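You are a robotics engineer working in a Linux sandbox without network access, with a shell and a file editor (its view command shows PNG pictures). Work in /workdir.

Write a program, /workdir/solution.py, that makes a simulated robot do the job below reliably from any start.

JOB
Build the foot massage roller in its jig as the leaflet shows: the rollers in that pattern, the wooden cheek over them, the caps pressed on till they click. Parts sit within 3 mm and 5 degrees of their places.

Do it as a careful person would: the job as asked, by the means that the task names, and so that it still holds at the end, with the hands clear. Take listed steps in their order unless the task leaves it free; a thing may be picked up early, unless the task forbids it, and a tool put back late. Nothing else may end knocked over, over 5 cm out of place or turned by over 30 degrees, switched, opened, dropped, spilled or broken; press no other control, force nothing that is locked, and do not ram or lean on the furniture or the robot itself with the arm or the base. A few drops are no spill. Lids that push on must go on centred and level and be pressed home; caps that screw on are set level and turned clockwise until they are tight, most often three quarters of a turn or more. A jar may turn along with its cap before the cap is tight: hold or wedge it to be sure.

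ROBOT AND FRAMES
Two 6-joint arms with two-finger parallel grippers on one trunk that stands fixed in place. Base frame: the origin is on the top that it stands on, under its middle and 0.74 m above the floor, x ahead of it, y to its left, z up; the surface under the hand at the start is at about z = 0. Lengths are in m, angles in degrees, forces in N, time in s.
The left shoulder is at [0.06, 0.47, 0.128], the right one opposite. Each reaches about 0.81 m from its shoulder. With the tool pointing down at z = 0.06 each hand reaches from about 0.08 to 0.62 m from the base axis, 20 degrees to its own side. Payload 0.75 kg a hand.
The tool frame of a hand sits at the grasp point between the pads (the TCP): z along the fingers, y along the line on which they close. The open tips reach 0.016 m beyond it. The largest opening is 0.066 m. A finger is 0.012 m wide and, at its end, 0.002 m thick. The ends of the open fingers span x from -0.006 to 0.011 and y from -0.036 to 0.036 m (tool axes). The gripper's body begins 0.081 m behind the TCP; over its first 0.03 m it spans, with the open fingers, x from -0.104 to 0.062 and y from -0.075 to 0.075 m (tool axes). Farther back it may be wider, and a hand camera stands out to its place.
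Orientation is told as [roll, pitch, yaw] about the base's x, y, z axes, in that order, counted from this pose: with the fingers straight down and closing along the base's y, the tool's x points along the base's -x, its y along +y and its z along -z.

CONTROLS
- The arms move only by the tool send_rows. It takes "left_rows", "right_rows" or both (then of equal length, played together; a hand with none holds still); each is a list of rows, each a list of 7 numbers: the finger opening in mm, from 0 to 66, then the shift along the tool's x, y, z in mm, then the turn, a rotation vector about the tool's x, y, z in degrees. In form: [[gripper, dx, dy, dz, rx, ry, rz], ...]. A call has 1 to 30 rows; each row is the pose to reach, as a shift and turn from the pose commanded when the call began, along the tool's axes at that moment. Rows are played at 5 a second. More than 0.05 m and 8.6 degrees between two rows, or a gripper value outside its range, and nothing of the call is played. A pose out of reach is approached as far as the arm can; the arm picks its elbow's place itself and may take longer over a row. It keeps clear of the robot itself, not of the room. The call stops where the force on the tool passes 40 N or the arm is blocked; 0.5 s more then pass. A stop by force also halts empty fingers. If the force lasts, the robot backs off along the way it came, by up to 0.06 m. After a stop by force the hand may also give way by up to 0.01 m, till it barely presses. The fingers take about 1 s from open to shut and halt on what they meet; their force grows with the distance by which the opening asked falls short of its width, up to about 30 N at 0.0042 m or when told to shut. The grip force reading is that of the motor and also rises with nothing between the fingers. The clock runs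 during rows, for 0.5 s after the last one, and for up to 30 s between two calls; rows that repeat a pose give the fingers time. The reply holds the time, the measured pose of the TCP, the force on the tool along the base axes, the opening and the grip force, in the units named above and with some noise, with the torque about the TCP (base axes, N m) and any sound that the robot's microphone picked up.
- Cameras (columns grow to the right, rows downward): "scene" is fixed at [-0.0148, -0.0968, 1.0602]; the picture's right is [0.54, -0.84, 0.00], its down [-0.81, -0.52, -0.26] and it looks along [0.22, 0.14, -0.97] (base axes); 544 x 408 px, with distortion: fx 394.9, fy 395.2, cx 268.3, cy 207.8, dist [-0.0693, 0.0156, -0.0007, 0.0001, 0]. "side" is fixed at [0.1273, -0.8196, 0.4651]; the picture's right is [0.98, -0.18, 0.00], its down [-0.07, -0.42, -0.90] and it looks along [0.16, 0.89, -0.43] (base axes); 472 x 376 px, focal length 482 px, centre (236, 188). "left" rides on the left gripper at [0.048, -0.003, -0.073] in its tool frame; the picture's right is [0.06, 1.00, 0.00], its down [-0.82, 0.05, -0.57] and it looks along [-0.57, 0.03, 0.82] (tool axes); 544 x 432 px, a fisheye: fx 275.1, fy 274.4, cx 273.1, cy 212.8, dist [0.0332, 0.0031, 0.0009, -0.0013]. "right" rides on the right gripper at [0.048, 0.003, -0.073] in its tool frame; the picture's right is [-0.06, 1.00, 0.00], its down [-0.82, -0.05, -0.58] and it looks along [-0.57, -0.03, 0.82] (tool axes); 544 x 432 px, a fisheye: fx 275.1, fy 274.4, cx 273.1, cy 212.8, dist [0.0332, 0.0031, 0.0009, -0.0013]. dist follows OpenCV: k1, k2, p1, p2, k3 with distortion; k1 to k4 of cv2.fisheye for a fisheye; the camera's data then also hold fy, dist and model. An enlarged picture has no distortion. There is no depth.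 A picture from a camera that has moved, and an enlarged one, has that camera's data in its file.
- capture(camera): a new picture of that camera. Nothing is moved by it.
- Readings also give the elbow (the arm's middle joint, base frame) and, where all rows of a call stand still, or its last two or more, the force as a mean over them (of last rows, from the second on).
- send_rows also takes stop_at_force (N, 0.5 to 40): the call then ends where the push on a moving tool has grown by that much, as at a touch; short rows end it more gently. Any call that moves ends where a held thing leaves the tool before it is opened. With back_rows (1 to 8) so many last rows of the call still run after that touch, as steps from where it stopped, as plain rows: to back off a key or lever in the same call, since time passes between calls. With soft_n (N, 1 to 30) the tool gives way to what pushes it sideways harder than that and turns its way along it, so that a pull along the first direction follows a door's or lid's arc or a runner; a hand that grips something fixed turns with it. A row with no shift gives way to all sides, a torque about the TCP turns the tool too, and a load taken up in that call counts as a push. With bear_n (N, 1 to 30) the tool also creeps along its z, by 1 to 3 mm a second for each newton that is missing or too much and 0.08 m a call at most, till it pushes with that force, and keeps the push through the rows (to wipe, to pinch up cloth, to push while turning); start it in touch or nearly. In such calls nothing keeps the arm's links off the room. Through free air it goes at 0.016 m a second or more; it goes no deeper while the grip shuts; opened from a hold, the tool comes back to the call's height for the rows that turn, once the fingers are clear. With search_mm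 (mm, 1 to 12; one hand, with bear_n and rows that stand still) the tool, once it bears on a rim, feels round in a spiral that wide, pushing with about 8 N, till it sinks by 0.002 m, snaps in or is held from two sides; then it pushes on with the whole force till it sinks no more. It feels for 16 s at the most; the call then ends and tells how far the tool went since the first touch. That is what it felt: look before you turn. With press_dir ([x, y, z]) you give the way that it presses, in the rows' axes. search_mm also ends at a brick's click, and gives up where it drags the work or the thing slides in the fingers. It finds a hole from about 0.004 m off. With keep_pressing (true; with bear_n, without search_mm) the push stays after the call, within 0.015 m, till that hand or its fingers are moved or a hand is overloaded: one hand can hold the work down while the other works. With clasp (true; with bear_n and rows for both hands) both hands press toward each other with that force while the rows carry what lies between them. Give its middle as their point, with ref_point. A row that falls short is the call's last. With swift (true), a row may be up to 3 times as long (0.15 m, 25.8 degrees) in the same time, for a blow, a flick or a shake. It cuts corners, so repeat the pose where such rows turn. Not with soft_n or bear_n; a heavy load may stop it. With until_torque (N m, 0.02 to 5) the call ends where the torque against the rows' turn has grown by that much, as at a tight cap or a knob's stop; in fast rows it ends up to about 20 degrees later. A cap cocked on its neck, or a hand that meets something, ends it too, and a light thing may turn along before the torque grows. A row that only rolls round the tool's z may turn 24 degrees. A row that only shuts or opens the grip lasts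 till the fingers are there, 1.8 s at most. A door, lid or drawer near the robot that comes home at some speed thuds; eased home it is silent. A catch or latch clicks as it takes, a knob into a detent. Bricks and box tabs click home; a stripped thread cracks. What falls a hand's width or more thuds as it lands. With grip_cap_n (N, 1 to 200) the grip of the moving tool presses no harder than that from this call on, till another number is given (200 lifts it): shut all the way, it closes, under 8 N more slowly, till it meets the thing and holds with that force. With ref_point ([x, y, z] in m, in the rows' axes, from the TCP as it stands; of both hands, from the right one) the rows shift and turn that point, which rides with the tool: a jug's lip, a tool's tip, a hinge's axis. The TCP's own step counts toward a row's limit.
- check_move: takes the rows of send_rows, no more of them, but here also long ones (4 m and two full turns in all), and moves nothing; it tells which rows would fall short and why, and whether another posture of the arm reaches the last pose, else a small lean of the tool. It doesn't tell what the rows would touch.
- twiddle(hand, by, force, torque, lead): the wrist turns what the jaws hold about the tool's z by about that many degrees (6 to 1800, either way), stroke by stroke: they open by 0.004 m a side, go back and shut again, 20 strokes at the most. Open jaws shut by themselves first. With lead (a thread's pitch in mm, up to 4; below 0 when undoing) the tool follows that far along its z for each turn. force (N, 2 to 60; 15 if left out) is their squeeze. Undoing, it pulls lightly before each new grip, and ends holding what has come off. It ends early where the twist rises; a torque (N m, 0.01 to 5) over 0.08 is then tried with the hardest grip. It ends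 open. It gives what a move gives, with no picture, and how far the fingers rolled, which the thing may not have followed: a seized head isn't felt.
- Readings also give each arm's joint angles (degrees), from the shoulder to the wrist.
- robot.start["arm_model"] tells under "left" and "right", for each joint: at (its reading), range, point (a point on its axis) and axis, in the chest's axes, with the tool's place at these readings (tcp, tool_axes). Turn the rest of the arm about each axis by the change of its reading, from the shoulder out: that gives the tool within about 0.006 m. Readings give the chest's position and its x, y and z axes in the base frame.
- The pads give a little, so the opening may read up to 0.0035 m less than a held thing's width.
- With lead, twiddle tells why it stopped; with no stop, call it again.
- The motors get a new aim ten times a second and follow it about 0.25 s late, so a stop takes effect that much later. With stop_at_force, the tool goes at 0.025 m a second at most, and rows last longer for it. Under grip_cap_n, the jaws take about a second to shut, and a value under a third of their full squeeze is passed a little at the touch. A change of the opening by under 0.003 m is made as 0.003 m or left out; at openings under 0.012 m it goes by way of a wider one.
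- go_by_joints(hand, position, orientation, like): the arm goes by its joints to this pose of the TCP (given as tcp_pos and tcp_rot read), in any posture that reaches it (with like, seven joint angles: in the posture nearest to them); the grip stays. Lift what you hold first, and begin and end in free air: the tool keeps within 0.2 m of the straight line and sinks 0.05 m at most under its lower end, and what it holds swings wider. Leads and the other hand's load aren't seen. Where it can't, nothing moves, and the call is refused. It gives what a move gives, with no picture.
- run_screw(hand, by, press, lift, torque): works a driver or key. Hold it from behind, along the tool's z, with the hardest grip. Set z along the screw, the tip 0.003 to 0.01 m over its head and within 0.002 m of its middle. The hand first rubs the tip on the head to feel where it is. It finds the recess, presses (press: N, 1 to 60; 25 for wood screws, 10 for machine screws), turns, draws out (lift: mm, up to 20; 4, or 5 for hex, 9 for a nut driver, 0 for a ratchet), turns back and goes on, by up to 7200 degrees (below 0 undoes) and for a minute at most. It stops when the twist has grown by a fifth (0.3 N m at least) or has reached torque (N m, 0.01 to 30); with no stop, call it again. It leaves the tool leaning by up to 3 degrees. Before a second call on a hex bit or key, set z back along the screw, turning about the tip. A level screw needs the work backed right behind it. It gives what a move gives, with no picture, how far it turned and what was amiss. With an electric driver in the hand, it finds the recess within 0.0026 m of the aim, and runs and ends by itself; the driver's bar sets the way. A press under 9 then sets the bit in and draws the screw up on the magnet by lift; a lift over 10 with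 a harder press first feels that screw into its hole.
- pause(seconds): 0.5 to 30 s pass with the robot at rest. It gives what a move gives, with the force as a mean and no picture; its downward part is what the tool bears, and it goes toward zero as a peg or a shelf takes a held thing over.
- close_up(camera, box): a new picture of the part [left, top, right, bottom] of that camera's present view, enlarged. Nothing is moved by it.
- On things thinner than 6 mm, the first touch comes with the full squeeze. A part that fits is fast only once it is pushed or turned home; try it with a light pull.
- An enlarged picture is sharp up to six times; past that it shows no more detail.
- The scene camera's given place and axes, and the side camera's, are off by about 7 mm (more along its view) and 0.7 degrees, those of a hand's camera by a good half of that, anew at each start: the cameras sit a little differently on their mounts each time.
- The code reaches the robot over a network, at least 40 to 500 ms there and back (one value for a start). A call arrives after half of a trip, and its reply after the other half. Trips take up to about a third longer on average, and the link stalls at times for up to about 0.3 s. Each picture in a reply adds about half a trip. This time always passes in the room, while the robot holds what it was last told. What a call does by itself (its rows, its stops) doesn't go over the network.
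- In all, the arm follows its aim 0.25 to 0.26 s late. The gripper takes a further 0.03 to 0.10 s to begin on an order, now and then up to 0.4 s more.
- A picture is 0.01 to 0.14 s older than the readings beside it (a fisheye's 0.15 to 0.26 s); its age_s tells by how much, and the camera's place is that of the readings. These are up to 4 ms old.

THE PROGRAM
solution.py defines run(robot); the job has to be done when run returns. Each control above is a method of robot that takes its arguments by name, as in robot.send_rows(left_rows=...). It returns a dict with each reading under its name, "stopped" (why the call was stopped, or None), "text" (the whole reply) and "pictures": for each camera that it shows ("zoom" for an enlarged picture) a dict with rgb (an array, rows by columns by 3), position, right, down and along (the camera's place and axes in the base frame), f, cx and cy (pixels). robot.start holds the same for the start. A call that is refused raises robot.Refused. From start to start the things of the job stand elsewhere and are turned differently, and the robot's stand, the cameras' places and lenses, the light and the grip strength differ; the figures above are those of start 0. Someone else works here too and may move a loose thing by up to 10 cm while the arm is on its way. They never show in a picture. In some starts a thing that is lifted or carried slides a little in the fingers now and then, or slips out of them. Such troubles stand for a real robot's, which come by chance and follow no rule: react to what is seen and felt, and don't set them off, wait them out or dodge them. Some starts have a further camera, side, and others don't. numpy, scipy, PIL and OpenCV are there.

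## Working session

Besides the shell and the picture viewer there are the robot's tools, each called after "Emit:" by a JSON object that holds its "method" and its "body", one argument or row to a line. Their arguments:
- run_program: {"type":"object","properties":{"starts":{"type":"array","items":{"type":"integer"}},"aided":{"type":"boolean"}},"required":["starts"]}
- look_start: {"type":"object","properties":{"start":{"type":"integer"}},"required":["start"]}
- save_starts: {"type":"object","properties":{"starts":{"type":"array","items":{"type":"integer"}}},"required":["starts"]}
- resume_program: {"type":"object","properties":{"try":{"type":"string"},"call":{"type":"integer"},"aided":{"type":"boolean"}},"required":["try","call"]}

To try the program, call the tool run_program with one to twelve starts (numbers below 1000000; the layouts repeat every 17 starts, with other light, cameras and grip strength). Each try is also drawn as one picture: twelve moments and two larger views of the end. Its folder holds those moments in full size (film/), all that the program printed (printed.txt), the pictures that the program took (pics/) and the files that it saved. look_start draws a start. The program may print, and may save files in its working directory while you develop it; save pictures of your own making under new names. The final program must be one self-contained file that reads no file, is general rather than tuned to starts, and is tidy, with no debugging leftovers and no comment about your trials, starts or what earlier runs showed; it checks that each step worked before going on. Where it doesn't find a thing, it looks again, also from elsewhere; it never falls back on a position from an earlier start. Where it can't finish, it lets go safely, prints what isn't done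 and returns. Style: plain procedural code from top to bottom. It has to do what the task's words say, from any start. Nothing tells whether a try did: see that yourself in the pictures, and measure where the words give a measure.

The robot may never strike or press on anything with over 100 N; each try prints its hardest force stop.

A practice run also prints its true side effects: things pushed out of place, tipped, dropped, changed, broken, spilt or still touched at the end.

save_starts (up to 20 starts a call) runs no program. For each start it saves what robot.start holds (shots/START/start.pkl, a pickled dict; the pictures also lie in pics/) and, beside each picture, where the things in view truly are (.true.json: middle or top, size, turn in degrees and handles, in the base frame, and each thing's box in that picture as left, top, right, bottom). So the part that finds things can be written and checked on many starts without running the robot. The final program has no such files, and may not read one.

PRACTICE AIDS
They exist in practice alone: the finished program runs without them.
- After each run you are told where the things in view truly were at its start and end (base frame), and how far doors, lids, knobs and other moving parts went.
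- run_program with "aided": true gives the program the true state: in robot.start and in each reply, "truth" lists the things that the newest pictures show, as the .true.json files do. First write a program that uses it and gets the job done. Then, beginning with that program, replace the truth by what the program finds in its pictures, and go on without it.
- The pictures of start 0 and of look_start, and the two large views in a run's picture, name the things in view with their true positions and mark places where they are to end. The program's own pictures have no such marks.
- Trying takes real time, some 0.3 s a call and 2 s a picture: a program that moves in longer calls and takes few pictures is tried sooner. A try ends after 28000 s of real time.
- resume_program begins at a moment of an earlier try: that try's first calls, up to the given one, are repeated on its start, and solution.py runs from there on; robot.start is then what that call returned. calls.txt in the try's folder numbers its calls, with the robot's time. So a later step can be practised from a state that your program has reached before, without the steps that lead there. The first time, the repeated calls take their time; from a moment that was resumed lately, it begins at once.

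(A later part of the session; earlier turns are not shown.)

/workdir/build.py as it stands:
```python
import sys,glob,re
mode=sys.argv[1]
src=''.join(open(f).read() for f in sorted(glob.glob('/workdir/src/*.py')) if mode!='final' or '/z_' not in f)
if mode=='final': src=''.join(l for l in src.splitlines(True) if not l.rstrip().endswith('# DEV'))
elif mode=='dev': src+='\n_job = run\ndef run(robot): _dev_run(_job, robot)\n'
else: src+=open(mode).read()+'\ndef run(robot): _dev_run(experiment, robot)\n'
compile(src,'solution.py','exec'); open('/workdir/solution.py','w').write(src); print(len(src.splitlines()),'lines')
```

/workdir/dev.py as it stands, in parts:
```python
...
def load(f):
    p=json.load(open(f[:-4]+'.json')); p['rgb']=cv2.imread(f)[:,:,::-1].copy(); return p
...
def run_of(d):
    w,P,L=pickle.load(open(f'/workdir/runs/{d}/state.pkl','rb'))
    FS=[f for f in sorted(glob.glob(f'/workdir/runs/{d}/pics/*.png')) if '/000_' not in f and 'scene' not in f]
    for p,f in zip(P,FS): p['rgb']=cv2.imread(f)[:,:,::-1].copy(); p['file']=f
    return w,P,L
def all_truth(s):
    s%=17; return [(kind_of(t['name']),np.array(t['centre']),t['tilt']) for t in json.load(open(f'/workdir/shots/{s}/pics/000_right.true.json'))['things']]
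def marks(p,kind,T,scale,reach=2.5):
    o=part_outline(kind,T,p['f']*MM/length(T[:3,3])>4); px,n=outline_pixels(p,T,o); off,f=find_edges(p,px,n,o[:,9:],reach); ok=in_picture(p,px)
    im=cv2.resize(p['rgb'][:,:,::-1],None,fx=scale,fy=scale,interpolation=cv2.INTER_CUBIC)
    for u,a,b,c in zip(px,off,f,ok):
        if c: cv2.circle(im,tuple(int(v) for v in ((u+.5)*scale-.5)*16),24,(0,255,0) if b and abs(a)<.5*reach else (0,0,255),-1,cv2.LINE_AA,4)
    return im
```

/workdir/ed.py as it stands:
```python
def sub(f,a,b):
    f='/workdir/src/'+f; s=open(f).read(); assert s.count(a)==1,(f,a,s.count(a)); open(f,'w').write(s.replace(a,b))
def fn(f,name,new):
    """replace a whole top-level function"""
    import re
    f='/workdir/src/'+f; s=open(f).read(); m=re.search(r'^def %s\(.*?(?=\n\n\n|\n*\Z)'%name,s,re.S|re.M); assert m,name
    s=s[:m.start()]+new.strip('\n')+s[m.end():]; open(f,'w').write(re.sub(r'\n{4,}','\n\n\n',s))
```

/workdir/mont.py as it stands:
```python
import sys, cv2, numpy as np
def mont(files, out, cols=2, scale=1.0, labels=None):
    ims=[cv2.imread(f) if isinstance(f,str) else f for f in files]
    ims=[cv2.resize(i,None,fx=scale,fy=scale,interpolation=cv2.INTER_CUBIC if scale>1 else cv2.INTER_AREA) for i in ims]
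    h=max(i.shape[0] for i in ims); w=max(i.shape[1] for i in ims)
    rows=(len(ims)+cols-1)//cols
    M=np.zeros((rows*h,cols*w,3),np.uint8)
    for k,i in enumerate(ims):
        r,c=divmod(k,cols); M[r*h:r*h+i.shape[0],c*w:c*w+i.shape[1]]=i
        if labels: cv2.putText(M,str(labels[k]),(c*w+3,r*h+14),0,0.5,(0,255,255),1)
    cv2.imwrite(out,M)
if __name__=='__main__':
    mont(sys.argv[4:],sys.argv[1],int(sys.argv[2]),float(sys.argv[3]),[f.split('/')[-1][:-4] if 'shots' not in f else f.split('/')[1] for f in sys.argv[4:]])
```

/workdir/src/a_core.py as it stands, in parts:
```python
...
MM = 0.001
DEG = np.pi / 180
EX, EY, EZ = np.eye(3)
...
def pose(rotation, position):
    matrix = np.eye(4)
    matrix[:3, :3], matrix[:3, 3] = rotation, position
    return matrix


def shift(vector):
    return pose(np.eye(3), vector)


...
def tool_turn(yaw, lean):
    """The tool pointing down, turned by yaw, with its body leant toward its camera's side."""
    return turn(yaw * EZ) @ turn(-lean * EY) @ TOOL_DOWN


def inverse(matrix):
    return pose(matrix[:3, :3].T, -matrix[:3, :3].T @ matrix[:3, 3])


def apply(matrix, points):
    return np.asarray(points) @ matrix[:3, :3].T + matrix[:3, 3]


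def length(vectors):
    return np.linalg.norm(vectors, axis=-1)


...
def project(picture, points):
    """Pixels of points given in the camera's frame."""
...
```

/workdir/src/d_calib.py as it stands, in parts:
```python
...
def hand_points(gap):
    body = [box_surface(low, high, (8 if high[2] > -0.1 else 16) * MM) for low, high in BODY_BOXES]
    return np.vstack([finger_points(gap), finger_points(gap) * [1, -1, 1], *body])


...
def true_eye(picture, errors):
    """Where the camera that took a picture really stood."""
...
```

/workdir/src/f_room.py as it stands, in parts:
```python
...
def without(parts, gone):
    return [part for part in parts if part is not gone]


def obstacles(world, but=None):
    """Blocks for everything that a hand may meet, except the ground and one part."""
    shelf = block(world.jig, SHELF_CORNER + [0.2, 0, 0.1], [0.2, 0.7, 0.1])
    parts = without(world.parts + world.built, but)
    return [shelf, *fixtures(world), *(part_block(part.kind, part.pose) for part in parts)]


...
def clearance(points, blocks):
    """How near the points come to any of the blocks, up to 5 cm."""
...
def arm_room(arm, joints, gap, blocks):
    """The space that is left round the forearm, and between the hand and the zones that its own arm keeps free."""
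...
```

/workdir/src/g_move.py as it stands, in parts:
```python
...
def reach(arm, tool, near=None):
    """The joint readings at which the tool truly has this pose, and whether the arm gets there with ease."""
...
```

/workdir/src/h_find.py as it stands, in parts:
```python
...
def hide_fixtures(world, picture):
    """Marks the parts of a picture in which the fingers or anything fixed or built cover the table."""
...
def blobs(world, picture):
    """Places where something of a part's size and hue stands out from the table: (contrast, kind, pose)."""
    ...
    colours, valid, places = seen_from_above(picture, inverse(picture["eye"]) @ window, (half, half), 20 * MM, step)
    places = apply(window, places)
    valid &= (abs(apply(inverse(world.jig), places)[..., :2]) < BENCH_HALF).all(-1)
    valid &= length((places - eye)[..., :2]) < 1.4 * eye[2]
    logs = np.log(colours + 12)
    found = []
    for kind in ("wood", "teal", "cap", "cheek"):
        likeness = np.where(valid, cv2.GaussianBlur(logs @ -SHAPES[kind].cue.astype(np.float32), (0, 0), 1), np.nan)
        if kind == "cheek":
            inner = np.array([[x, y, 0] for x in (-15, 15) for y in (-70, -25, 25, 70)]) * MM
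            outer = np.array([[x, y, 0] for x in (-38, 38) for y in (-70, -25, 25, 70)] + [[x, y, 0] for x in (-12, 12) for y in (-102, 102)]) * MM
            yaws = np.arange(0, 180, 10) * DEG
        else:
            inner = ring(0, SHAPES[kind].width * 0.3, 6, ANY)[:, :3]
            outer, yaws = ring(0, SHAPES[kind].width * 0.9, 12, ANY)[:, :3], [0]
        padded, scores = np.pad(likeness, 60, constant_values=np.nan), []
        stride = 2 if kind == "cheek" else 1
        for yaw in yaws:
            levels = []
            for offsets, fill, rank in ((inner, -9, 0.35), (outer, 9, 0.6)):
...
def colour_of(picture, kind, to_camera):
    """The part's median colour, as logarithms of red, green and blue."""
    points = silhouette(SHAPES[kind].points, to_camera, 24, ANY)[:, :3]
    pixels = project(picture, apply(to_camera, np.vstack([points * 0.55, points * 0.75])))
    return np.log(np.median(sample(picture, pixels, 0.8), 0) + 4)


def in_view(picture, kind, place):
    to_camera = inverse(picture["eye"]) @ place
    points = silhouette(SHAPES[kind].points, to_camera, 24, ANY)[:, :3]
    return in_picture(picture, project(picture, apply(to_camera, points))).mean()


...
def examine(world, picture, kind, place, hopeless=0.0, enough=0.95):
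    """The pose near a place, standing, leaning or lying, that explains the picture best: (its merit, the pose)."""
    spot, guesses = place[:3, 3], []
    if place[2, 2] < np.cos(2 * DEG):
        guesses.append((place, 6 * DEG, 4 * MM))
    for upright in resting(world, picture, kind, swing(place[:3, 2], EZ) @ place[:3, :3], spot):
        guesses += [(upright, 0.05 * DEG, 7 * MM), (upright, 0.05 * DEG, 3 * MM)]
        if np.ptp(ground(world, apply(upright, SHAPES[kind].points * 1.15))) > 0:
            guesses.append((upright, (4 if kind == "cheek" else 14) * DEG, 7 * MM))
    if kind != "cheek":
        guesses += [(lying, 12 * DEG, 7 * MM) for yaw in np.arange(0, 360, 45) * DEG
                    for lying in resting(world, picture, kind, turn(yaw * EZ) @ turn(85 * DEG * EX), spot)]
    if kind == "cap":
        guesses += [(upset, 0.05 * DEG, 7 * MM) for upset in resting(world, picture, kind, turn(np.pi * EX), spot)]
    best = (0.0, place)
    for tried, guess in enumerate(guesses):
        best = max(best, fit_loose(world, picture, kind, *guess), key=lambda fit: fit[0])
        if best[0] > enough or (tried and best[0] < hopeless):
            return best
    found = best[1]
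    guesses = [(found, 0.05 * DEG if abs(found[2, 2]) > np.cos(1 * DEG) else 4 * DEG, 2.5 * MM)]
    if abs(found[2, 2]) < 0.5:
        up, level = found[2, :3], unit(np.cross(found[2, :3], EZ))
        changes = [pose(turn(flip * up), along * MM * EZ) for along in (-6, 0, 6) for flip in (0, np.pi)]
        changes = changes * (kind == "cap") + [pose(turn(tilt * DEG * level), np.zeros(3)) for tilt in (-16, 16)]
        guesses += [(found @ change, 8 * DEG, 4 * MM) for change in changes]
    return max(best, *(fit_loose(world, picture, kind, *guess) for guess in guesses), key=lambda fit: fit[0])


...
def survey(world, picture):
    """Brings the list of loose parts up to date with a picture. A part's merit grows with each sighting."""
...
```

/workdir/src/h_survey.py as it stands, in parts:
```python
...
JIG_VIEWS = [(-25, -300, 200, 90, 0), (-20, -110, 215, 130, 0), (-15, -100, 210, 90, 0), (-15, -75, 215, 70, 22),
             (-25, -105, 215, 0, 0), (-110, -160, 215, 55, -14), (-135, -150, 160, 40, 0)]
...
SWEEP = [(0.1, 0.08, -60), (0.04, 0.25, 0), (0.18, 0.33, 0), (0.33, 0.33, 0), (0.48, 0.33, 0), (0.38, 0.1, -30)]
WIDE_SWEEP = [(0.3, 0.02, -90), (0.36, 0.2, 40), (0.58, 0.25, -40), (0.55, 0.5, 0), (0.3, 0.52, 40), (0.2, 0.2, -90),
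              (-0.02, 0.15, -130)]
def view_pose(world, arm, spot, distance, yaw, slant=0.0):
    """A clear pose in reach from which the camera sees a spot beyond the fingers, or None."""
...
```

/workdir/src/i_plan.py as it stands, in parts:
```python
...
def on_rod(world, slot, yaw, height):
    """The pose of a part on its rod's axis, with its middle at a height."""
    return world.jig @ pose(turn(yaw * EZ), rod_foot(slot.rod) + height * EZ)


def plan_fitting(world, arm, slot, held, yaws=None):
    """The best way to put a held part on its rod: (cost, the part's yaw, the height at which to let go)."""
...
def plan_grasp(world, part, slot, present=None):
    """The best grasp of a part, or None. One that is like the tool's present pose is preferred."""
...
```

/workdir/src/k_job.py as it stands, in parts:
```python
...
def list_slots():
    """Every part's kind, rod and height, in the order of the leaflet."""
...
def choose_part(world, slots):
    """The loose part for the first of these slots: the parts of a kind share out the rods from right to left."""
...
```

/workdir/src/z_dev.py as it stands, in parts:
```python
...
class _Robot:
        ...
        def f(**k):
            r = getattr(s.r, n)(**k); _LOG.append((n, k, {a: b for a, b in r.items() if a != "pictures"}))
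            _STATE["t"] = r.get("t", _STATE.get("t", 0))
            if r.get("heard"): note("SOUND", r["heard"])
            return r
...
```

```bash
cd /workdir && cat > t48.py <<'EOF'
from dev import *
import sys
for d in sys.argv[1:]:
    w,P,L=run_of(d); TH=all_truth(int(d.split('start')[1])); w.parts=[]; w.built=[]; w.failed_grasps=[]; t0=time.time()
    n=next(i for i,p in enumerate(P) if 'loose' in p)-1
    for p in P[:n]: survey(w,p)
    out=[]; used=set()
    for q in w.parts:
        i=min(range(16),key=lambda i:length(TH[i][1][:2]-q.pose[:2,3])); kk,x,tilt=TH[i]; ft=np.degrees(np.arccos(abs(q.pose[2,2])))
        if kk!=q.kind or length(x[:2]-q.pose[:2,3])>.015: out.append(f'FP {q.kind} {q.pose[:3,3]} m{q.merit:.2f}'); continue
        used.add(i)
        if abs(ft-tilt)>10: out.append(f'{kk} tilt {ft:.0f}/{tilt} m{q.merit:.2f}')
    print(d,n,round(time.time()-t0),'missing',[TH[i][:2] for i in range(16) if i not in used],out,flush=True)
    # plan
    S=list_slots()
    for i,s in enumerate(S):
        t0=time.time(); part=choose_part(w,S[i:])
        if part is None: print('  no part',s.kind); continue
        g=plan_grasp(w,part,s)
        if g:
            ax=g.held[:3,2]; f=plan_fitting(w,g.arm,s,g.held)
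            if g.cost>6 or s.kind=='cap' or f[0]>4: print('  ',s.kind,s.rod,part.pose[:2,3],'tilt %.0f'%np.degrees(np.arccos(part.pose[2,2])),g.arm.side,'cost %.1f lean %.0f'%(g.cost,np.degrees(np.arctan2(-ax[0],-ax[2]))),np.degrees(reach(g.arm,g.tool)[0]).round(),'fit %.1f'%f[0], 'drop %.0f'%((f[2]-s.height)*1e3) if f[2] else '', np.degrees(reach(g.arm,on_rod(w,s,f[1],.2)@inverse(g.held))[0]).round() if f[2] else '','%.1fs'%(time.time()-t0),flush=True)
        else: print('  ',s.kind,s.rod,part.pose[:2,3],'NONE',flush=True)
        w.parts=without(w.parts,part); part.pose=on_rod(w,s,0,s.height); w.built.append(part)
EOF
(timeout 560 python3 t48.py 010_start103 010_start106 010_start115 010_start116 010_start102 > v/o1.txt 2>&1 &) ; timeout 560 python3 t48.py 010_start104 010_start113 010_start107 010_start114 010_start109 > v/o2.txt 2>&1; sleep 5; cat v/o1.txt v/o2.txt
```

```text
/workdir/t48.py:9: RuntimeWarning: invalid value encountered in arccos
  i=min(range(16),key=lambda i:length(TH[i][1][:2]-q.pose[:2,3])); kk,x,tilt=TH[i]; ft=np.degrees(np.arccos(abs(q.pose[2,2])))
010_start103 22 17 missing [('teal', array([0.48 , 0.205, 0.013]))] ['FP wood [0.148 0.324 0.02 ] m1.80', 'FP wood [0.196 0.214 0.02 ] m1.10', 'FP orange [0.248 0.278 0.021] m1.10', 'FP teal [0.279 0.352 0.023] m1.80', 'wood tilt 2/26 m2.50']
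   teal 2 [0.279 0.352] NONE
/workdir/t48.py:22: RuntimeWarning: invalid value encountered in arccos
  if g.cost>6 or s.kind=='cap' or f[0]>4: print('  ',s.kind,s.rod,part.pose[:2,3],'tilt %.0f'%np.degrees(np.arccos(part.pose[2,2])),g.arm.side,'cost %.1f lean %.0f'%(g.cost,np.degrees(np.arctan2(-ax[0],-ax[2]))),np.degrees(reach(g.arm,g.tool)[0]).round(),'fit %.1f'%f[0], 'drop %.0f'%((f[2]-s.height)*1e3) if f[2] else '', np.degrees(reach(g.arm,on_rod(w,s,f[1],.2)@inverse(g.held))[0]).round() if f[2] else '','%.1fs'%(time.time()-t0),flush=True)
   cap 0 [ 0.396 -0.404] tilt nan right cost 1.9 lean 20 [   8.   21.  104.    7.   73. -167.] fit 0.0 drop 0 [66.  2. 94. -2. 64.  4.] 1.2s
   cap 1 [ 0.14  -0.375] tilt nan right cost 8.0 lean -15 [ 51. -17. 151.   0.  59.  -3.] fit 0.9 drop 0 [61. 26. 58. 16. 94. 90.] 1.8s
   cap 2 [ 0.179 -0.362] tilt nan right cost 2.4 lean 20 [ 59. -11. 147. -14.  59. 147.] fit 0.0 drop 0 [69. 22. 64.  3. 72. -9.] 1.8s
010_start106 22 10 missing [('teal', array([0.305, 0.479, 0.021])), ('wood', array([ 0.355, -0.28 ,  0.021])), ('wood', array([0.33 , 0.157, 0.021])), ('cheek', array([0.4  , 0.379, 0.015])), ('cap', array([ 0.312, -0.262,  0.016]))] ['FP orange [-0.012  0.319  0.014] m0.21', 'FP wood [0.202 0.268 0.021] m1.80', 'FP teal [0.285 0.47  0.02 ] m2.50', 'FP cheek [0.372 0.371 0.017] m0.72', 'FP orange [-0.014  0.345  0.015] m0.27', 'FP wood [0.021 0.191 0.015] m1.80', 'FP wood [ 0.353 -0.297  0.022] m2.50', 'FP cap [ 0.402 -0.236  0.016] m1.80', 'FP cap [ 0.31  -0.278  0.017] m2.50', 'FP teal [ 0.343 -0.025  0.02 ] m1.80', 'FP wood [0.339 0.144 0.021] m2.50', 'cap tilt 14/87 m2.50']
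   orange 1 [0.024 0.339] NONE
   cap 0 [ 0.31  -0.278] tilt 0 right cost 1.8 lean 20 [ 38.  -5. 140.  -2.  27.   7.] fit 0.0 drop 0 [69. 21. 65. -2. 76. 11.] 1.5s
   cap 1 [ 0.414 -0.216] tilt 14 right cost 107.4 lean -15 [ 33.  24.  96.   5.  63. 138.] fit 100.0   1.5s
   cap 2 [ 0.067 -0.193] tilt 0 left cost 2.3 lean 30 [ 87.  50.  54.   9.  47. -11.] fit 0.0 drop 0 [ 58. -14. 113.   5.  53.  -2.] 3.6s
010_start115 22 14 missing [('orange', array([ 0.369, -0.223,  0.021])), ('teal', array([ 0.197, -0.218,  0.021])), ('cap', array([ 0.253, -0.138,  0.016]))] ['FP cap [ 0.266 -0.147  0.015] m2.50', 'FP orange [ 0.376 -0.241  0.02 ] m2.50', 'FP wood [ 0.518 -0.251  0.013] m0.08', 'FP cap [ 0.175 -0.292  0.016] m1.80', 'FP teal [ 0.212 -0.225  0.02 ] m2.50', 'FP wood [ 0.386 -0.022  0.02 ] m0.24', 'FP teal [0.35  0.2   0.024] m0.01', 'FP wood [ 0.303 -0.374  0.023] m0.21']
   cap 0 [ 0.344 -0.347] tilt 0 right cost 2.5 lean 20 [ 32.  15. 114. -15.  70. 157.] fit 0.0 drop 0 [ 61.  17.  73.   1.  72. -14.] 1.9s
   cap 1 [ 0.175 -0.292] tilt 7 right cost 3.0 lean 20 [  34.   -7.  146.   28.   55. -127.] fit 0.0 drop 0 [ 64.  28.  56.  -0.  78. -10.] 2.5s
   cap 2 [ 0.266 -0.147] tilt nan right cost 3.1 lean 30 [  46.   26.   98.   21.   75. -133.] fit 0.4 drop 0 [66. 32. 52.  1. 68. -9.] 6.4s
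010_start116 14 13 missing [('orange', array([ 0.279, -0.461,  0.021])), ('wood', array([ 0.193, -0.022,  0.021])), ('teal', array([ 0.291, -0.318,  0.021])), ('cap', array([ 0.328, -0.437,  0.016])), ('cap', array([ 0.498, -0.433,  0.008]))] ['FP teal [ 0.306 -0.324  0.02 ] m2.50', 'FP cap [ 0.505 -0.447  0.007] m0.98', 'cap tilt 73/86 m0.90', 'FP orange [ 0.296 -0.479  0.02 ] m2.00', 'FP cap [ 0.347 -0.455  0.016] m2.00', 'FP cap [ 0.491 -0.38   0.01 ] m0.92']
  no part wood
   cap 0 [ 0.347 -0.455] tilt nan right cost 1.9 lean 20 [  2.  -9. 145.   5.  25. -15.] fit 0.0 drop 0 [55. -0. 96. -1. 65. -5.] 1.9s
   cap 1 [ 0.505 -0.447] tilt nan right cost 1.5 lean 20 [  1.  18. 111.   9.  33. -27.] fit 0.0 drop 0 [60.  8. 85. -3. 67.  0.] 1.9s
   cap 2 [ 0.491 -0.38 ] tilt 86 right cost 14.2 lean -55 [ 18.  14. 121. -39.  20.  55.] fit 4.3 drop 0 [ 83.  33.  64. -58.  92. -80.] 1.5s
010_start102 14 11 missing [('orange', array([ 0.385, -0.331,  0.021])), ('wood', array([ 0.403, -0.086,  0.021])), ('teal', array([0.322, 0.409, 0.021])), ('wood', array([ 0.212, -0.329,  0.021])), ('teal', array([ 0.501, -0.293,  0.013])), ('wood', array([0.18 , 0.344, 0.021])), ('teal', array([ 0.323, -0.137,  0.021])), ('wood', array([ 0.252, -0.271,  0.021])), ('orange', array([0.26 , 0.301, 0.021])), ('wood', array([ 0.193, -0.114,  0.021])), ('cheek', array([0.392, 0.275, 0.015])), ('cap', array([ 0.517, -0.21 ,  0.008])), ('cap', array([0.376, 0.023, 0.016])), ('cap', array([ 0.207, -0.218,  0.016]))] ['FP wood [0.156 0.334 0.013] m1.11', 'FP cap [0.359 0.005 0.015] m2.50', 'FP orange [0.239 0.302 0.02 ] m2.50', 'FP teal [0.293 0.403 0.02 ] m1.73', 'FP orange [ 0.363 -0.339  0.02 ] m1.95', 'FP wood [ 0.236 -0.274  0.021] m2.50', 'FP cap [ 0.485 -0.23   0.01 ] m0.84', 'FP cap [ 0.193 -0.234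  0.016] m2.50', 'FP wood [ 0.184 -0.129  0.022] m2.50', 'FP wood [ 0.379 -0.099  0.026] m1.60', 'FP cap [0.394 0.158 0.016] m0.73', 'FP teal [ 0.306 -0.15   0.02 ] m0.95', 'FP wood [ 0.189 -0.345  0.022] m0.98', 'FP teal [ 0.457 -0.304  0.022] m0.73']
   teal 0 [ 0.457 -0.304] tilt 96 right cost 7.0 lean -55 [ 13.  13. 119.  42.  32. -69.] fit 3.8 drop 0 [ 79.  20.  83. -54.  78. -83.] 1.9s
   wood 1 [ 0.379 -0.099] tilt 80 right cost 115.0 lean 65 [ 37.  22. 107.  51.  39.  97.] fit 7.0 drop 42 [ 82.  44.  47. -62. 100.  96.] 5.2s
  no part cheek
   cap 0 [ 0.193 -0.234] tilt 0 right cost 1.8 lean 20 [ 62. -12. 148.  -7.  28.  21.] fit 0.0 drop 0 [60. 16. 74.  3. 73.  3.] 3.7s
   cap 1 [ 0.485 -0.23 ] tilt 91 right cost 159.5 lean 135 [  11.   34.   92.   54.   65. -114.] fit 100.0   1.1s
   cap 2 [0.359 0.005] NONE
/workdir/t48.py:9: RuntimeWarning: invalid value encountered in arccos
  i=min(range(16),key=lambda i:length(TH[i][1][:2]-q.pose[:2,3])); kk,x,tilt=TH[i]; ft=np.degrees(np.arccos(abs(q.pose[2,2])))
010_start104 22 14 missing [('wood', array([0.26 , 0.125, 0.021])), ('wood', array([0.39 , 0.187, 0.021])), ('cheek', array([0.258, 0.333, 0.015]))] ['FP orange [0.044 0.246 0.012] m1.22', 'FP wood [0.39  0.204 0.02 ] m2.50', 'FP wood [0.265 0.141 0.021] m2.50', 'FP cap [ 0.424 -0.484  0.017] m0.60']
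/workdir/t48.py:22: RuntimeWarning: invalid value encountered in arccos
  if g.cost>6 or s.kind=='cap' or f[0]>4: print('  ',s.kind,s.rod,part.pose[:2,3],'tilt %.0f'%np.degrees(np.arccos(part.pose[2,2])),g.arm.side,'cost %.1f lean %.0f'%(g.cost,np.degrees(np.arctan2(-ax[0],-ax[2]))),np.degrees(reach(g.arm,g.tool)[0]).round(),'fit %.1f'%f[0], 'drop %.0f'%((f[2]-s.height)*1e3) if f[2] else '', np.degrees(reach(g.arm,on_rod(w,s,f[1],.2)@inverse(g.held))[0]).round() if f[2] else '','%.1fs'%(time.time()-t0),flush=True)
  no part cheek
   cap 0 [ 0.401 -0.484] tilt nan right cost 2.6 lean 20 [ -2.   0. 135.   1.  24.  -8.] fit 0.0 drop 0 [56. -1. 97. -0. 63. -7.] 1.2s
   cap 1 [ 0.298 -0.386] tilt nan right cost 2.0 lean 20 [ 21. -16. 152.  -3.  22.  -1.] fit 0.0 drop 0 [60.  7. 86. -2. 65. -2.] 1.5s
   cap 2 [ 0.262 -0.275] tilt nan right cost 2.0 lean 20 [ 45. -10. 147.  -0.  22.  -5.] fit 0.0 drop 0 [64. 17. 73. -3. 69.  2.] 1.8s
010_start113 23 8 missing [('teal', array([ 0.207, -0.297,  0.021]))] ['FP teal [ 0.22  -0.305  0.021] m2.50', 'FP cheek [0.187 0.053 0.017] m1.24']
   orange 1 [0.157 0.364] tilt 68 left cost 122.8 lean -65 [  28.   12.  134.   15.   81. -151.] fit 100.0   1.7s
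   cap 0 [ 0.55  -0.228] tilt nan right cost 1.4 lean 20 [27. 33. 85. -2. 43.  1.] fit 0.0 drop 0 [62. 16. 74. -2. 71.  0.] 1.3s
   cap 1 [ 0.257 -0.221] tilt nan right cost 1.9 lean 20 [ 50.  -4. 139.   6.  26. -16.] fit 0.0 drop 0 [65. 27. 56. -3. 78.  3.] 2.9s
   cap 2 [ 0.48  -0.194] tilt nan right cost 2.8 lean 30 [ 34.  22. 107.  -6.  22.   6.] fit 0.4 drop 0 [68. 31. 52. -5. 68.  7.] 1.9s
010_start107 14 10 missing [('wood', array([ 0.162, -0.253,  0.021])), ('teal', array([0.308, 0.201, 0.021])), ('wood', array([ 0.077, -0.139,  0.013])), ('cap', array([ 0.148, -0.193,  0.016]))] ['teal tilt 6/20 m2.50', 'FP wood [ 0.097 -0.151  0.012] m2.50', 'FP cap [ 0.166 -0.205  0.015] m2.50', 'FP wood [ 0.179 -0.265  0.02 ] m2.50', 'FP teal [0.135 0.149 0.018] m0.75']
   teal 2 [0.135 0.149] NONE
   cap 0 [ 0.177 -0.358] tilt 0 right cost 2.5 lean 20 [ 55.  -9. 145. -12.  64. 161.] fit 0.0 drop 0 [65.  3. 92. -3. 68.  7.] 1.4s
   cap 1 [ 0.166 -0.205] tilt nan right cost 1.9 lean 20 [ 65.  -9. 146.   8.  26. -18.] fit 0.0 drop 0 [65. 13. 79.  2. 71. -9.] 3.9s
   cap 2 [ 0.367 -0.183] tilt nan right cost 1.5 lean 20 [ 43.  12. 118.   1.  32.  -3.] fit 0.0 drop 0 [68. 24. 62.  1. 77. -5.] 2.0s
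010_start114 14 7 missing [('wood', array([ 0.183, -0.23 ,  0.021])), ('wood', array([ 0.216, -0.304,  0.021])), ('cap', array([ 0.29 , -0.308,  0.016])), ('cap', array([ 0.429, -0.318,  0.016]))] ['wood tilt 65/22 m0.10', 'FP wood [ 0.185 -0.247  0.023] m1.97', 'FP cap [ 0.444 -0.327  0.017] m2.00', 'FP wood [0.165 0.11  0.016] m1.84', 'FP wood [ 0.226 -0.328  0.023] m0.96', 'FP cap [ 0.309 -0.324  0.016] m2.00']
   wood 1 [0.165 0.11 ] NONE
   cap 0 [ 0.444 -0.327] tilt nan right cost 1.6 lean 20 [ 23.  11. 120.  -9.  31.  16.] fit 0.0 drop 0 [65. 26. 59. -3. 76.  3.] 3.7s
   cap 1 [ 0.309 -0.324] tilt nan right cost 3.0 lean 30 [  20.   17.  114.   14.   77. -157.] fit 0.1 drop 0 [68. 30. 55. -6. 67.  7.] 4.8s
   cap 2 [ 0.382 -0.3  ] tilt nan right cost 3.9 lean 45 [  18.   39.   82.   17.  101. -159.] fit 0.1 drop 0 [ 67.  31.  59.   7.  47. -14.] 4.0s
010_start109 17 18 missing [('wood', array([0.179, 0.31 , 0.021])), ('wood', array([0.294, 0.406, 0.021])), ('teal', array([0.403, 0.115, 0.021])), ('wood', array([ 0.308, -0.281,  0.021])), ('orange', array([0.199, 0.372, 0.021])), ('cheek', array([0.391, 0.388, 0.015]))] ['FP orange [0.165 0.34  0.018] m0.24', 'FP teal [0.385 0.108 0.02 ] m1.08', 'FP teal [0.229 0.189 0.02 ] m2.50', 'FP wood [0.151 0.293 0.014] m1.81', 'FP cheek [0.324 0.391 0.018] m1.51', 'FP wood [ 0.321 -0.29   0.021] m2.50', 'FP teal [ 0.432 -0.304  0.022] m1.80', 'FP teal [0.425 0.115 0.021] m0.98', 'FP cap [ 0.421 -0.378  0.017] m0.30']
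  no part wood
   cap 0 [ 0.205 -0.371] tilt nan right cost 2.3 lean 20 [  16.  -13.  149.   17.   54. -132.] fit 0.0 drop 0 [ 61.  16.  75.   2.  69. -13.] 2.6s
   cap 1 [ 0.395 -0.355] tilt nan right cost 2.2 lean 20 [ 30.   7. 126. -31.  40.  87.] fit 0.0 drop 0 [ 65.  27.  58.   1.  75. -10.] 3.3s
   cap 2 [ 0.431 -0.028] tilt nan left cost 1.9 lean 20 [ 48.  50.  51.  18.  62. -36.] fit 0.0 drop 0 [56.  4. 90.  6. 65.  2.] 5.5s
```

```bash
cd /workdir && ls runs/010_start103 runs/010_start103/pics | head -20; ls shots; cat runs/010_start103/printed.txt | head
```

```text
runs/010_start103:
calls.txt
film
film.png
log.txt
pics
printed.txt
solution.py
state.pkl

runs/010_start103/pics:
000_left.json
000_left.png
000_right.json
000_right.png
000_scene.json
000_scene.png
000_side.json
000_side.png
006_scene.json
0
1
10
11
12
13
14
15
16
2
3
4
5
6
7
8
9
Not done: cap on the left rod.
sim 1033 s, real 2303 s, cpu 124 s, calls 554, pics 121, mem 155
```

Emit:
{"method": "save_starts", "body": {
  "starts": [102,103,104,106,107,109,113,114,115,116]
}}

```text
shots/102: start.pkl, pics/000_scene.true.json, pics/000_right.true.json, pics/000_left.true.json, pics/000_side.true.json
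shots/103: start.pkl, pics/000_scene.true.json, pics/000_right.true.json, pics/000_left.true.json, pics/000_side.true.json
shots/104: start.pkl, pics/000_scene.true.json, pics/000_right.true.json, pics/000_left.true.json, pics/000_side.true.json
shots/106: start.pkl, pics/000_scene.true.json, pics/000_right.true.json, pics/000_left.true.json, pics/000_side.true.json
shots/107: start.pkl, pics/000_scene.true.json, pics/000_right.true.json, pics/000_left.true.json, pics/000_side.true.json
shots/109: start.pkl, pics/000_scene.true.json, pics/000_right.true.json, pics/000_left.true.json, pics/000_side.true.json
shots/113: start.pkl, pics/000_scene.true.json, pics/000_right.true.json, pics/000_left.true.json, pics/000_side.true.json
shots/114: start.pkl, pics/000_scene.true.json, pics/000_right.true.json, pics/000_left.true.json, pics/000_side.true.json
shots/115: start.pkl, pics/000_scene.true.json, pics/000_right.true.json, pics/000_left.true.json, pics/000_side.true.json
shots/116: start.pkl, pics/000_scene.true.json, pics/000_right.true.json, pics/000_left.true.json, pics/000_side.true.json
```

```bash
cd /workdir && python3 - <<'EOF'
s=open('dev.py').read()
s=s.replace("    s%=17; return","    import os\n    if not os.path.exists(f'/workdir/shots/{s}'): s%=17\n    return")
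s=s.replace("p['file']=f\n","p['file']=f\n    for p in P[:14]: p['eye']=true_eye(p,p['arm'].errors)\n")
open('dev.py','w').write(s)
s=open('t48.py').read()
s=s.replace("np.arccos(abs(q.pose[2,2]))","np.arccos(min(1,abs(q.pose[2,2])))").replace("np.arccos(part.pose[2,2])","np.arccos(min(1,part.pose[2,2]))")
s=s.replace("if g.cost>6 or s.kind=='cap' or f[0]>4","if g.cost>5 or f[0]>4")
open('t48.py','w').write(s)
EOF
(timeout 560 python3 t48.py 010_start103 010_start106 010_start115 010_start116 010_start102 > v/o1.txt 2>&1 &) ; timeout 560 python3 t48.py 010_start104 010_start113 010_start107 010_start114 010_start109 > v/o2.txt 2>&1; sleep 5; cat v/o1.txt v/o2.txt
```

```text
010_start103 22 13 missing [] []
   cap 1 [ 0.135 -0.378] tilt 0 right cost 13.5 lean -15 [ 48. -18. 153.   3.  59.   3.] fit 0.9 drop 0 [61. 26. 58. 16. 94. 90.] 2.8s
010_start106 22 11 missing [] ['cap tilt 14/87 m2.50']
010_start115 22 13 missing [] []
Traceback (most recent call last):
  File "/workdir/t48.py", line 4, in <module>
    w,P,L=run_of(d); TH=all_truth(int(d.split('start')[1])); w.parts=[]; w.built=[]; w.failed_grasps=[]; t0=time.time()
                        ~~~~~~~~~^^^^^^^^^^^^^^^^^^^^^^^^^^
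  File "/workdir/dev.py", line 24, in all_truth
    return [(kind_of(t['name']),np.array(t['centre']),t['tilt']) for t in json.load(open(f'/workdir/shots/{s}/pics/000_right.true.json'))['things']]
             ~~~~~~~^^^^^^^^^^^
  File "/workdir/dev.py", line 14, in kind_of
    def kind_of(n): return [k for k,w in(('wood','ridged'),('teal','teal'),('orange','orange'),('cheek','cheek'),('cap','cap')) if w in n][0]
                           ~~~~~~~~~~~~~~~~~~~~~~~~~~~~~~~~~~~~~~~~~~~~~~~~~~~~~~~~~~~~~~~~~~~~~~~~~~~~~~~~~~~~~~~~~~~~~~~~~~~~~~~~~~~~~~~^^^
IndexError: list index out of range
010_start104 22 14 missing [('cheek', array([0.258, 0.333, 0.015]))] []
  no part cheek
010_start113 23 12 missing [] []
   orange 1 [0.157 0.364] tilt 68 left cost 122.8 lean -65 [  28.   12.  134.   15.   81. -151.] fit 100.0   2.0s
010_start107 14 9 missing [] ['teal tilt 8/20 m2.50']
010_start114 14 10 missing [] []
010_start109 17 12 missing [] []
```

```bash
cd /workdir && python3 - <<'EOF'
s=open('dev.py').read()
s=s.replace("['things']]\ndef marks","['things'] if any(w in t['name'] for w in('ridged','teal','orange','cheek','cap'))]\ndef marks")
open('dev.py','w').write(s)
EOF
(timeout 560 python3 t48.py 010_start116 010_start102 > v/o1.txt 2>&1 &)
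cat > t49.py <<'EOF'
from dev import *
w,P,L=run_of('010_start104'); w.parts=[]; w.built=[]
c=[x for k,x,t in all_truth(104) if k=='cheek'][0]
for i,p in enumerate(P[:22]):
    hide_fixtures(w,p)
    for con,k,T in blobs(w,p):
        if k=='cheek' and length(T[:2,3]-c[:2])<.06:
            print(i,con,T[:2,3],in_view(p,k,T),examine(w,p,k,T,.28,.9)[0], np.diff(colour_of(p,k,inverse(p['eye'])@T)))
    survey(w,p); print(i,[(q.pose[:3,3],q.merit) for q in w.parts if q.kind=='cheek'])
EOF
python3 t49.py; sleep 30; cat v/o1.txt
```

```text
0 []
1 []
2 []
3 []
4 []
5 []
6 []
7 []
8 []
9 []
10 []
11 []
12 []
13 []
14 []
15 []
16 []
17 []
18 []
19 []
20 []
21 []
Traceback (most recent call last):
  File "/workdir/t48.py", line 9, in <module>
    i=min(range(16),key=lambda i:length(TH[i][1][:2]-q.pose[:2,3])); kk,x,tilt=TH[i]; ft=np.degrees(np.arccos(min(1,abs(q.pose[2,2]))))
  File "/workdir/t48.py", line 9, in <lambda>
    i=min(range(16),key=lambda i:length(TH[i][1][:2]-q.pose[:2,3])); kk,x,tilt=TH[i]; ft=np.degrees(np.arccos(min(1,abs(q.pose[2,2]))))
                                        ~~^^^
IndexError: list index out of range
```

```bash
cd /workdir && grep -v pic runs/010_start104/log.txt | head -8; grep -n -i cheek runs/010_start104/log.txt; grep -c pic runs/010_start104/log.txt; head -30 runs/010_start104/log.txt | tr '\n' ';'; python3 - <<'EOF'
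import json
for s in (116,102):
  for c in ('right','scene','left'):
    print(s,c,len(json.load(open(f'/workdir/shots/{s}/pics/000_{c}.true.json'))['things']))
EOF
cat > t49.py <<'EOF'
from dev import *
w,P,L=run_of('010_start104'); w.parts=[]; w.built=[]
c=[x for k,x,t in all_truth(104) if k=='cheek'][0]
ims=[]
for i in (0,16,20,21):
    p=P[i]; hide_fixtures(w,p); im=p['rgb'][:,:,::-1].copy(); im[p['hidden']>0]//=2
    u=project(p,apply(inverse(p['eye']),c)); cv2.circle(im,tuple(int(x) for x in u),5,(0,0,255),-1); ims.append(im)
cv2.imwrite('v/a.png',np.vstack([np.hstack(ims[:2]),np.hstack(ims[2:])]))
EOF
python3 t49.py
```

```text
   9.0 glimpse 0.72
  76.2 jig [300.5  -72.38] -0.80 [0.72 0.7  0.82 0.8  0.75 0.7  0.73 0.69 0.73 0.86 0.78 0.72 0.71 0.85 0.63]
 133.0 SLOT wood 0 55.00
 133.0 grasp right [ 370.13 -410.04   20.3 ] axis [-0. -0.  1.] cost 0.88 held [-0.17  0.   -0.98] [ 11.6    0.57 132.05   0.19  36.02 -11.6 ]
 148.0 near 0.99 [ 369.77 -408.98   22.37] [-0.  0.  1.]
 151.2 settled 0 [-0.15 -0.38  0.53] 0.26
 152.4 gripped 30.00 33.30 [2.63 0.   7.47]
 153.9 fitting 1.11 drop 42.00 [56.2   5.45 91.08 -1.36 72.01 -6.14]
234: 678.6 SLOT cheek 1 153.00
108
   9.0 glimpse 0.72;  15.0 pic 8;  19.5 pic 11;  23.7 pic 14;  27.5 pic 17;  32.9 pic 20;  37.4 pic 23;  40.9 pic 26;  51.8 pic 30;  55.5 pic 33;  59.6 pic 36;  63.0 pic 39;  68.4 pic 42;  72.9 pic 45;  76.2 pic 48;  76.2 jig [300.5  -72.38] -0.80 [0.72 0.7  0.82 0.8  0.75 0.7  0.73 0.69 0.73 0.86 0.78 0.72 0.71 0.85 0.63];  93.8 pic 51;  99.0 pic 54; 103.6 pic 57; 107.7 pic 60; 111.4 pic 63; 116.6 pic 66; 127.5 pic 70; 133.0 pic 73; 133.0 SLOT wood 0 55.00; 133.0 grasp right [ 370.13 -410.04   20.3 ] axis [-0. -0.  1.] cost 0.88 held [-0.17  0.   -0.98] [ 11.6    0.57 132.05   0.19  36.02 -11.6 ]; 146.0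 pic 77; 148.0 pic 79; 148.0 near 0.99 [ 369.77 -408.98   22.37] [-0.  0.  1.]; 151.2 settled 0 [-0.15 -0.38  0.53] 0.26;116 right 16
116 scene 16
116 left 16
102 right 16
102 scene 16
102 left 16
```

View /workdir/v/a.png

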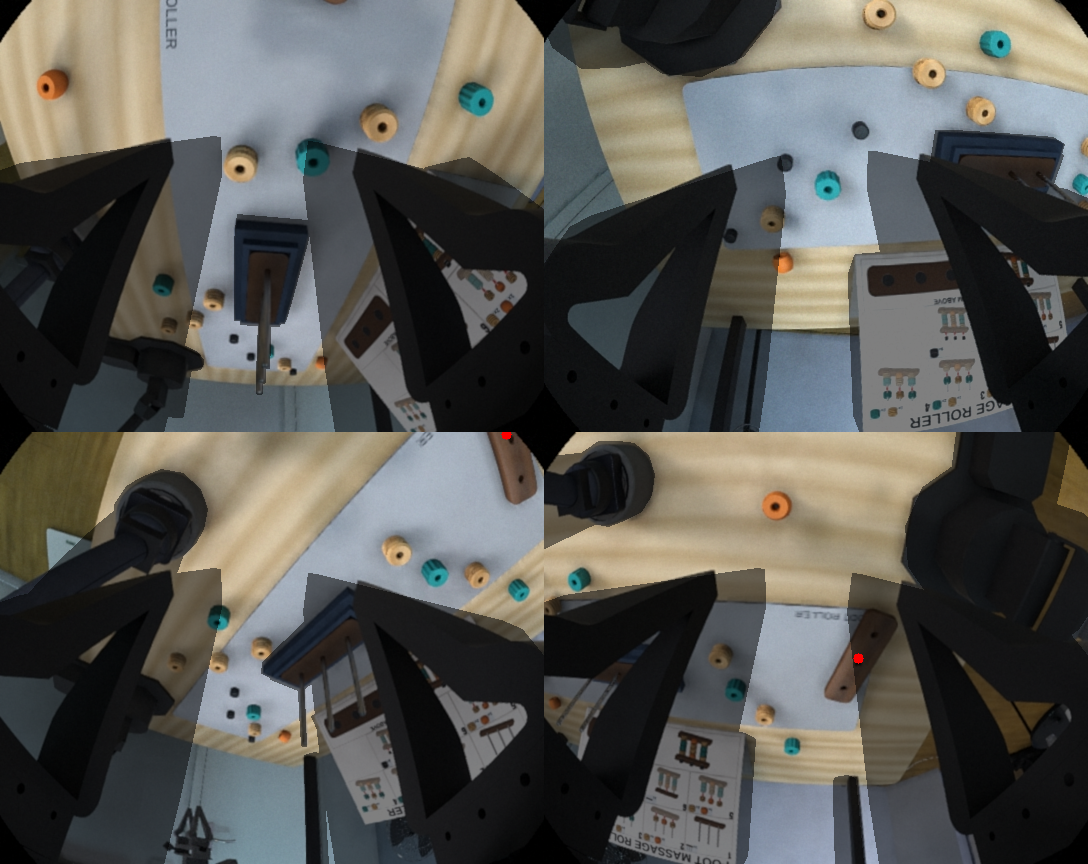

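```bash
cd /workdir && python3 - <<'EOF'
s=open('t48.py').read()
s=s.replace("for p in P[:n]: survey(w,p)","for p in P[:n]: p['arm'].gap=p['gap']; survey(w,p)").replace("range(16)","range(len(TH))")
s=s.replace("w.parts=[]; w.built=[];","w.parts=[]; w.built=[]; [setattr(p,'arm',a) for p in () for a in ()];")
open('t48.py','w').write(s)
EOF
(timeout 560 python3 t48.py 010_start116 010_start102 010_start103 > v/o1.txt 2>&1 &) ; timeout 560 python3 t48.py 010_start104 010_start106 010_start107 > v/o2.txt 2>&1; sleep 15; cat v/o1.txt v/o2.txt
```

```text
010_start116 14 9 missing [('cheek', array([0.49 , 0.19 , 0.012]))] ['FP cap [ 0.499 -0.432  0.007] m1.00', 'cap tilt 68/86 m0.92']
  no part cheek
   cap 2 [ 0.462 -0.362] tilt 112 right cost 126.3 lean -65 [  -4.   35.   94.   42.   80. -113.] fit 100.0   0.2s
010_start102 14 10 missing [] []
010_start103 22 12 missing [] []
   cap 1 [ 0.135 -0.378] tilt 0 right cost 13.5 lean -15 [ 48. -18. 153.   3.  59.   3.] fit 0.9 drop 0 [61. 26. 58. 16. 94. 90.] 2.2s
010_start104 22 13 missing [] []
010_start106 22 11 missing [] ['cap tilt 14/87 m2.50']
010_start107 14 9 missing [] ['teal tilt 8/20 m2.50']
```

```bash
cd /workdir && cat > t49.py <<'EOF'
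from dev import *
w,P,L=run_of('010_start116'); w.parts=[]; w.built=[]
print([x for x in all_truth(116) if x[0]=='cheek'], w.jig[:3,3])
c=[x for k,x,t in all_truth(116) if k=='cheek'][0]; ims=[]
for i,p in enumerate(P[:100]):
    p['arm'].gap=p['gap']
    if p.get('model')!='fisheye': continue
    hide_fixtures(w,p)
    for con,k,T in blobs(w,p):
        if k=='cheek' and length(T[:2,3]-c[:2])<.06:
            m,F=examine(w,p,k,T,.28,.9)
            print(i,'%.2f'%con,T[:2,3],in_view(p,k,T),m,F[:3,3],F[:3,2], np.diff(colour_of(p,k,inverse(p['eye'])@T)))
            ims.append(marks(p,k,inverse(p['eye'])@F,1,1.8))
ims=ims[:4]; ims+=[ims[0]*0]*(4-len(ims))
cv2.imwrite('v/a.png',np.vstack([np.hstack(ims[:2]),np.hstack(ims[2:])]))
EOF
python3 t49.py
```

```text
[('cheek', array([0.49 , 0.19 , 0.012]), 3)] [ 0.301 -0.068  0.   ]
0 0.44 [0.495 0.199] 1.0 0.5833333333333334 [0.506 0.192 0.015] [-0.015 -0.014  1.   ] [-0.275 -0.228]
```

View /workdir/v/a.png

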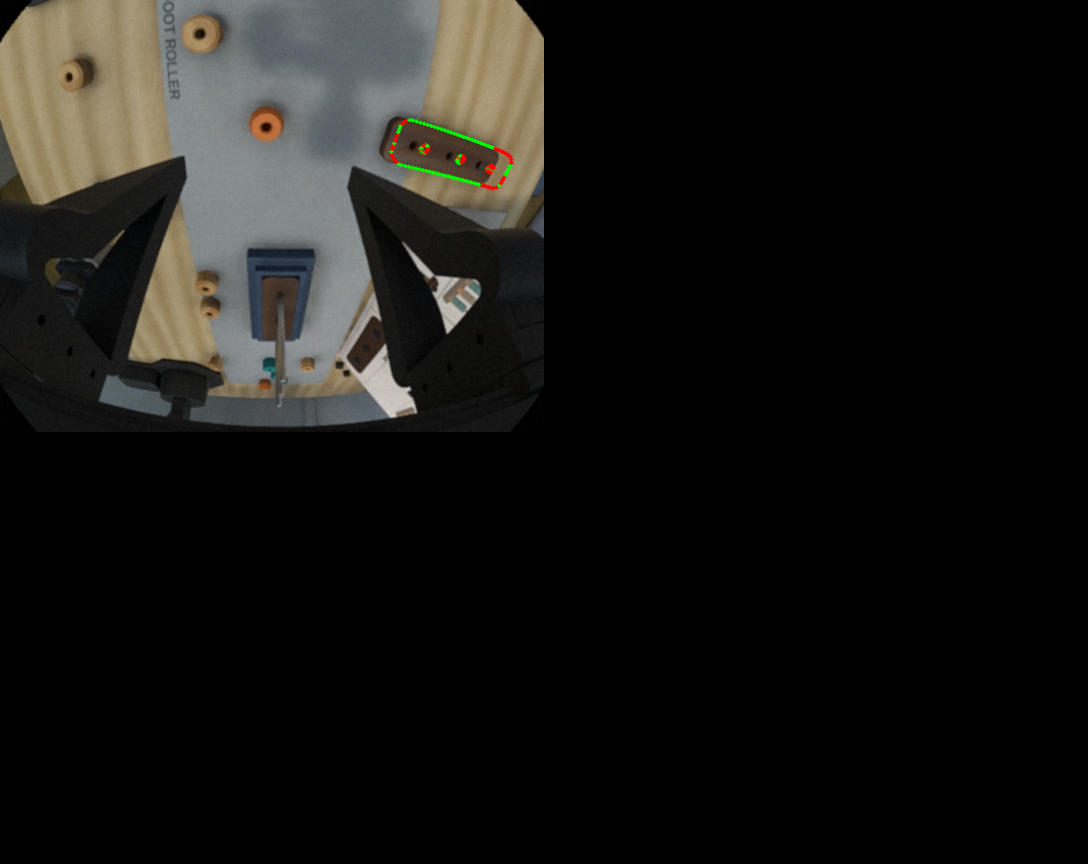

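```bash
cd /workdir && python3 - <<'EOF'
from ed import *
sub('h_find.py','''    if abs(found[2, 2]) < 0.5:
        up, level''','''    if kind == "cheek":
        guesses += [(found @ shift(along * MM * EY), 3 * DEG, 7 * MM) for along in (-13, 13)]
    elif abs(found[2, 2]) < 0.5:
        up, level''')
EOF
python3 t49.py; python3 build.py dev; python3 - <<'EOF'
import time
exec(open('/workdir/dev.py').read())
# dry check of calibration travel with the new limits
for s in (103,104,109,115):
    w,P,L=run_of(f'010_start{s}'); w.parts=[]; w.built=[]
    for arm in w.arms:
        out=[]
        home = pose(tool_turn(0, 0), arm.points[0] * [1, 1, 0] + [0.2, 0, 0.25])
        out.append(('home',reach(arm,home)[1]))
        for x, y, z, yaw, lean in JIG_VIEWS:
            view = pose(tool_turn(-arm.sign * yaw * DEG, lean * DEG), np.array([x, -arm.sign * y, z]) * MM)
            j,ok=reach(arm,w.jig@view); out.append((int(ok),int(arm_room(arm,j,.066,obstacles(w))*1e3),int(1e3*clearance(apply(w.jig@view,hand_points(.066)),obstacles(w)))))
        for x,y,yaw in SWEEP+WIDE_SWEEP:
            out.append(int(view_pose(w,arm,np.array([x,arm.sign*y,.02]),.32,arm.sign*yaw*DEG) is not None))
        print(s,arm.side,out)
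EOF
```

```text
[('cheek', array([0.49 , 0.19 , 0.012]), 3)] [ 0.301 -0.068  0.   ]
0 0.44 [0.495 0.199] 1.0 1.0 [0.489 0.194 0.012] [ 0.061 -0.02   0.998] [-0.275 -0.228]
1652 lines
103 left [('home', np.True_), (1, 22, 50), (1, 22, 27), (1, 22, 37), (1, 22, 28), (1, 22, 27), (1, 22, 50), (1, 22, 50), 1, 1, 1, 1, 1, 1, 1, 1, 1, 1, 1, 1, 1]
103 right [('home', np.True_), (1, 22, 50), (1, 22, 27), (1, 22, 37), (1, 22, 28), (1, 22, 27), (1, 22, 50), (1, 22, 50), 1, 1, 1, 1, 1, 1, 1, 1, 1, 1, 1, 1, 1]
104 left [('home', np.True_), (1, 22, 50), (1, 22, 27), (1, 22, 37), (1, 22, 28), (1, 22, 27), (1, 22, 50), (1, 22, 50), 1, 1, 1, 1, 1, 1, 1, 1, 1, 1, 1, 1, 1]
104 right [('home', np.True_), (1, 22, 50), (1, 22, 27), (1, 22, 37), (1, 22, 28), (1, 22, 27), (1, 22, 50), (1, 22, 50), 1, 1, 1, 1, 1, 1, 1, 1, 1, 1, 1, 1, 1]
109 left [('home', np.True_), (1, 22, 50), (1, 22, 27), (1, 22, 37), (1, 22, 28), (1, 22, 27), (1, 22, 50), (1, 22, 50), 1, 1, 1, 1, 1, 1, 1, 1, 1, 1, 1, 1, 1]
109 right [('home', np.True_), (1, 22, 50), (1, 22, 27), (1, 22, 37), (1, 22, 28), (1, 22, 27), (1, 22, 50), (1, 22, 50), 1, 1, 1, 1, 1, 1, 1, 1, 1, 1, 1, 1, 1]
115 left [('home', np.True_), (1, 22, 50), (1, 22, 27), (1, 22, 37), (1, 22, 28), (1, 22, 27), (1, 22, 50), (1, 22, 50), 1, 1, 1, 1, 1, 1, 1, 1, 1, 1, 1, 1, 1]
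115 right [('home', np.True_), (1, 22, 50), (1, 22, 27), (1, 22, 37), (1, 22, 28), (1, 22, 27), (1, 22, 50), (1, 22, 50), 1, 1, 1, 1, 1, 1, 1, 1, 1, 1, 1, 1, 1]
```

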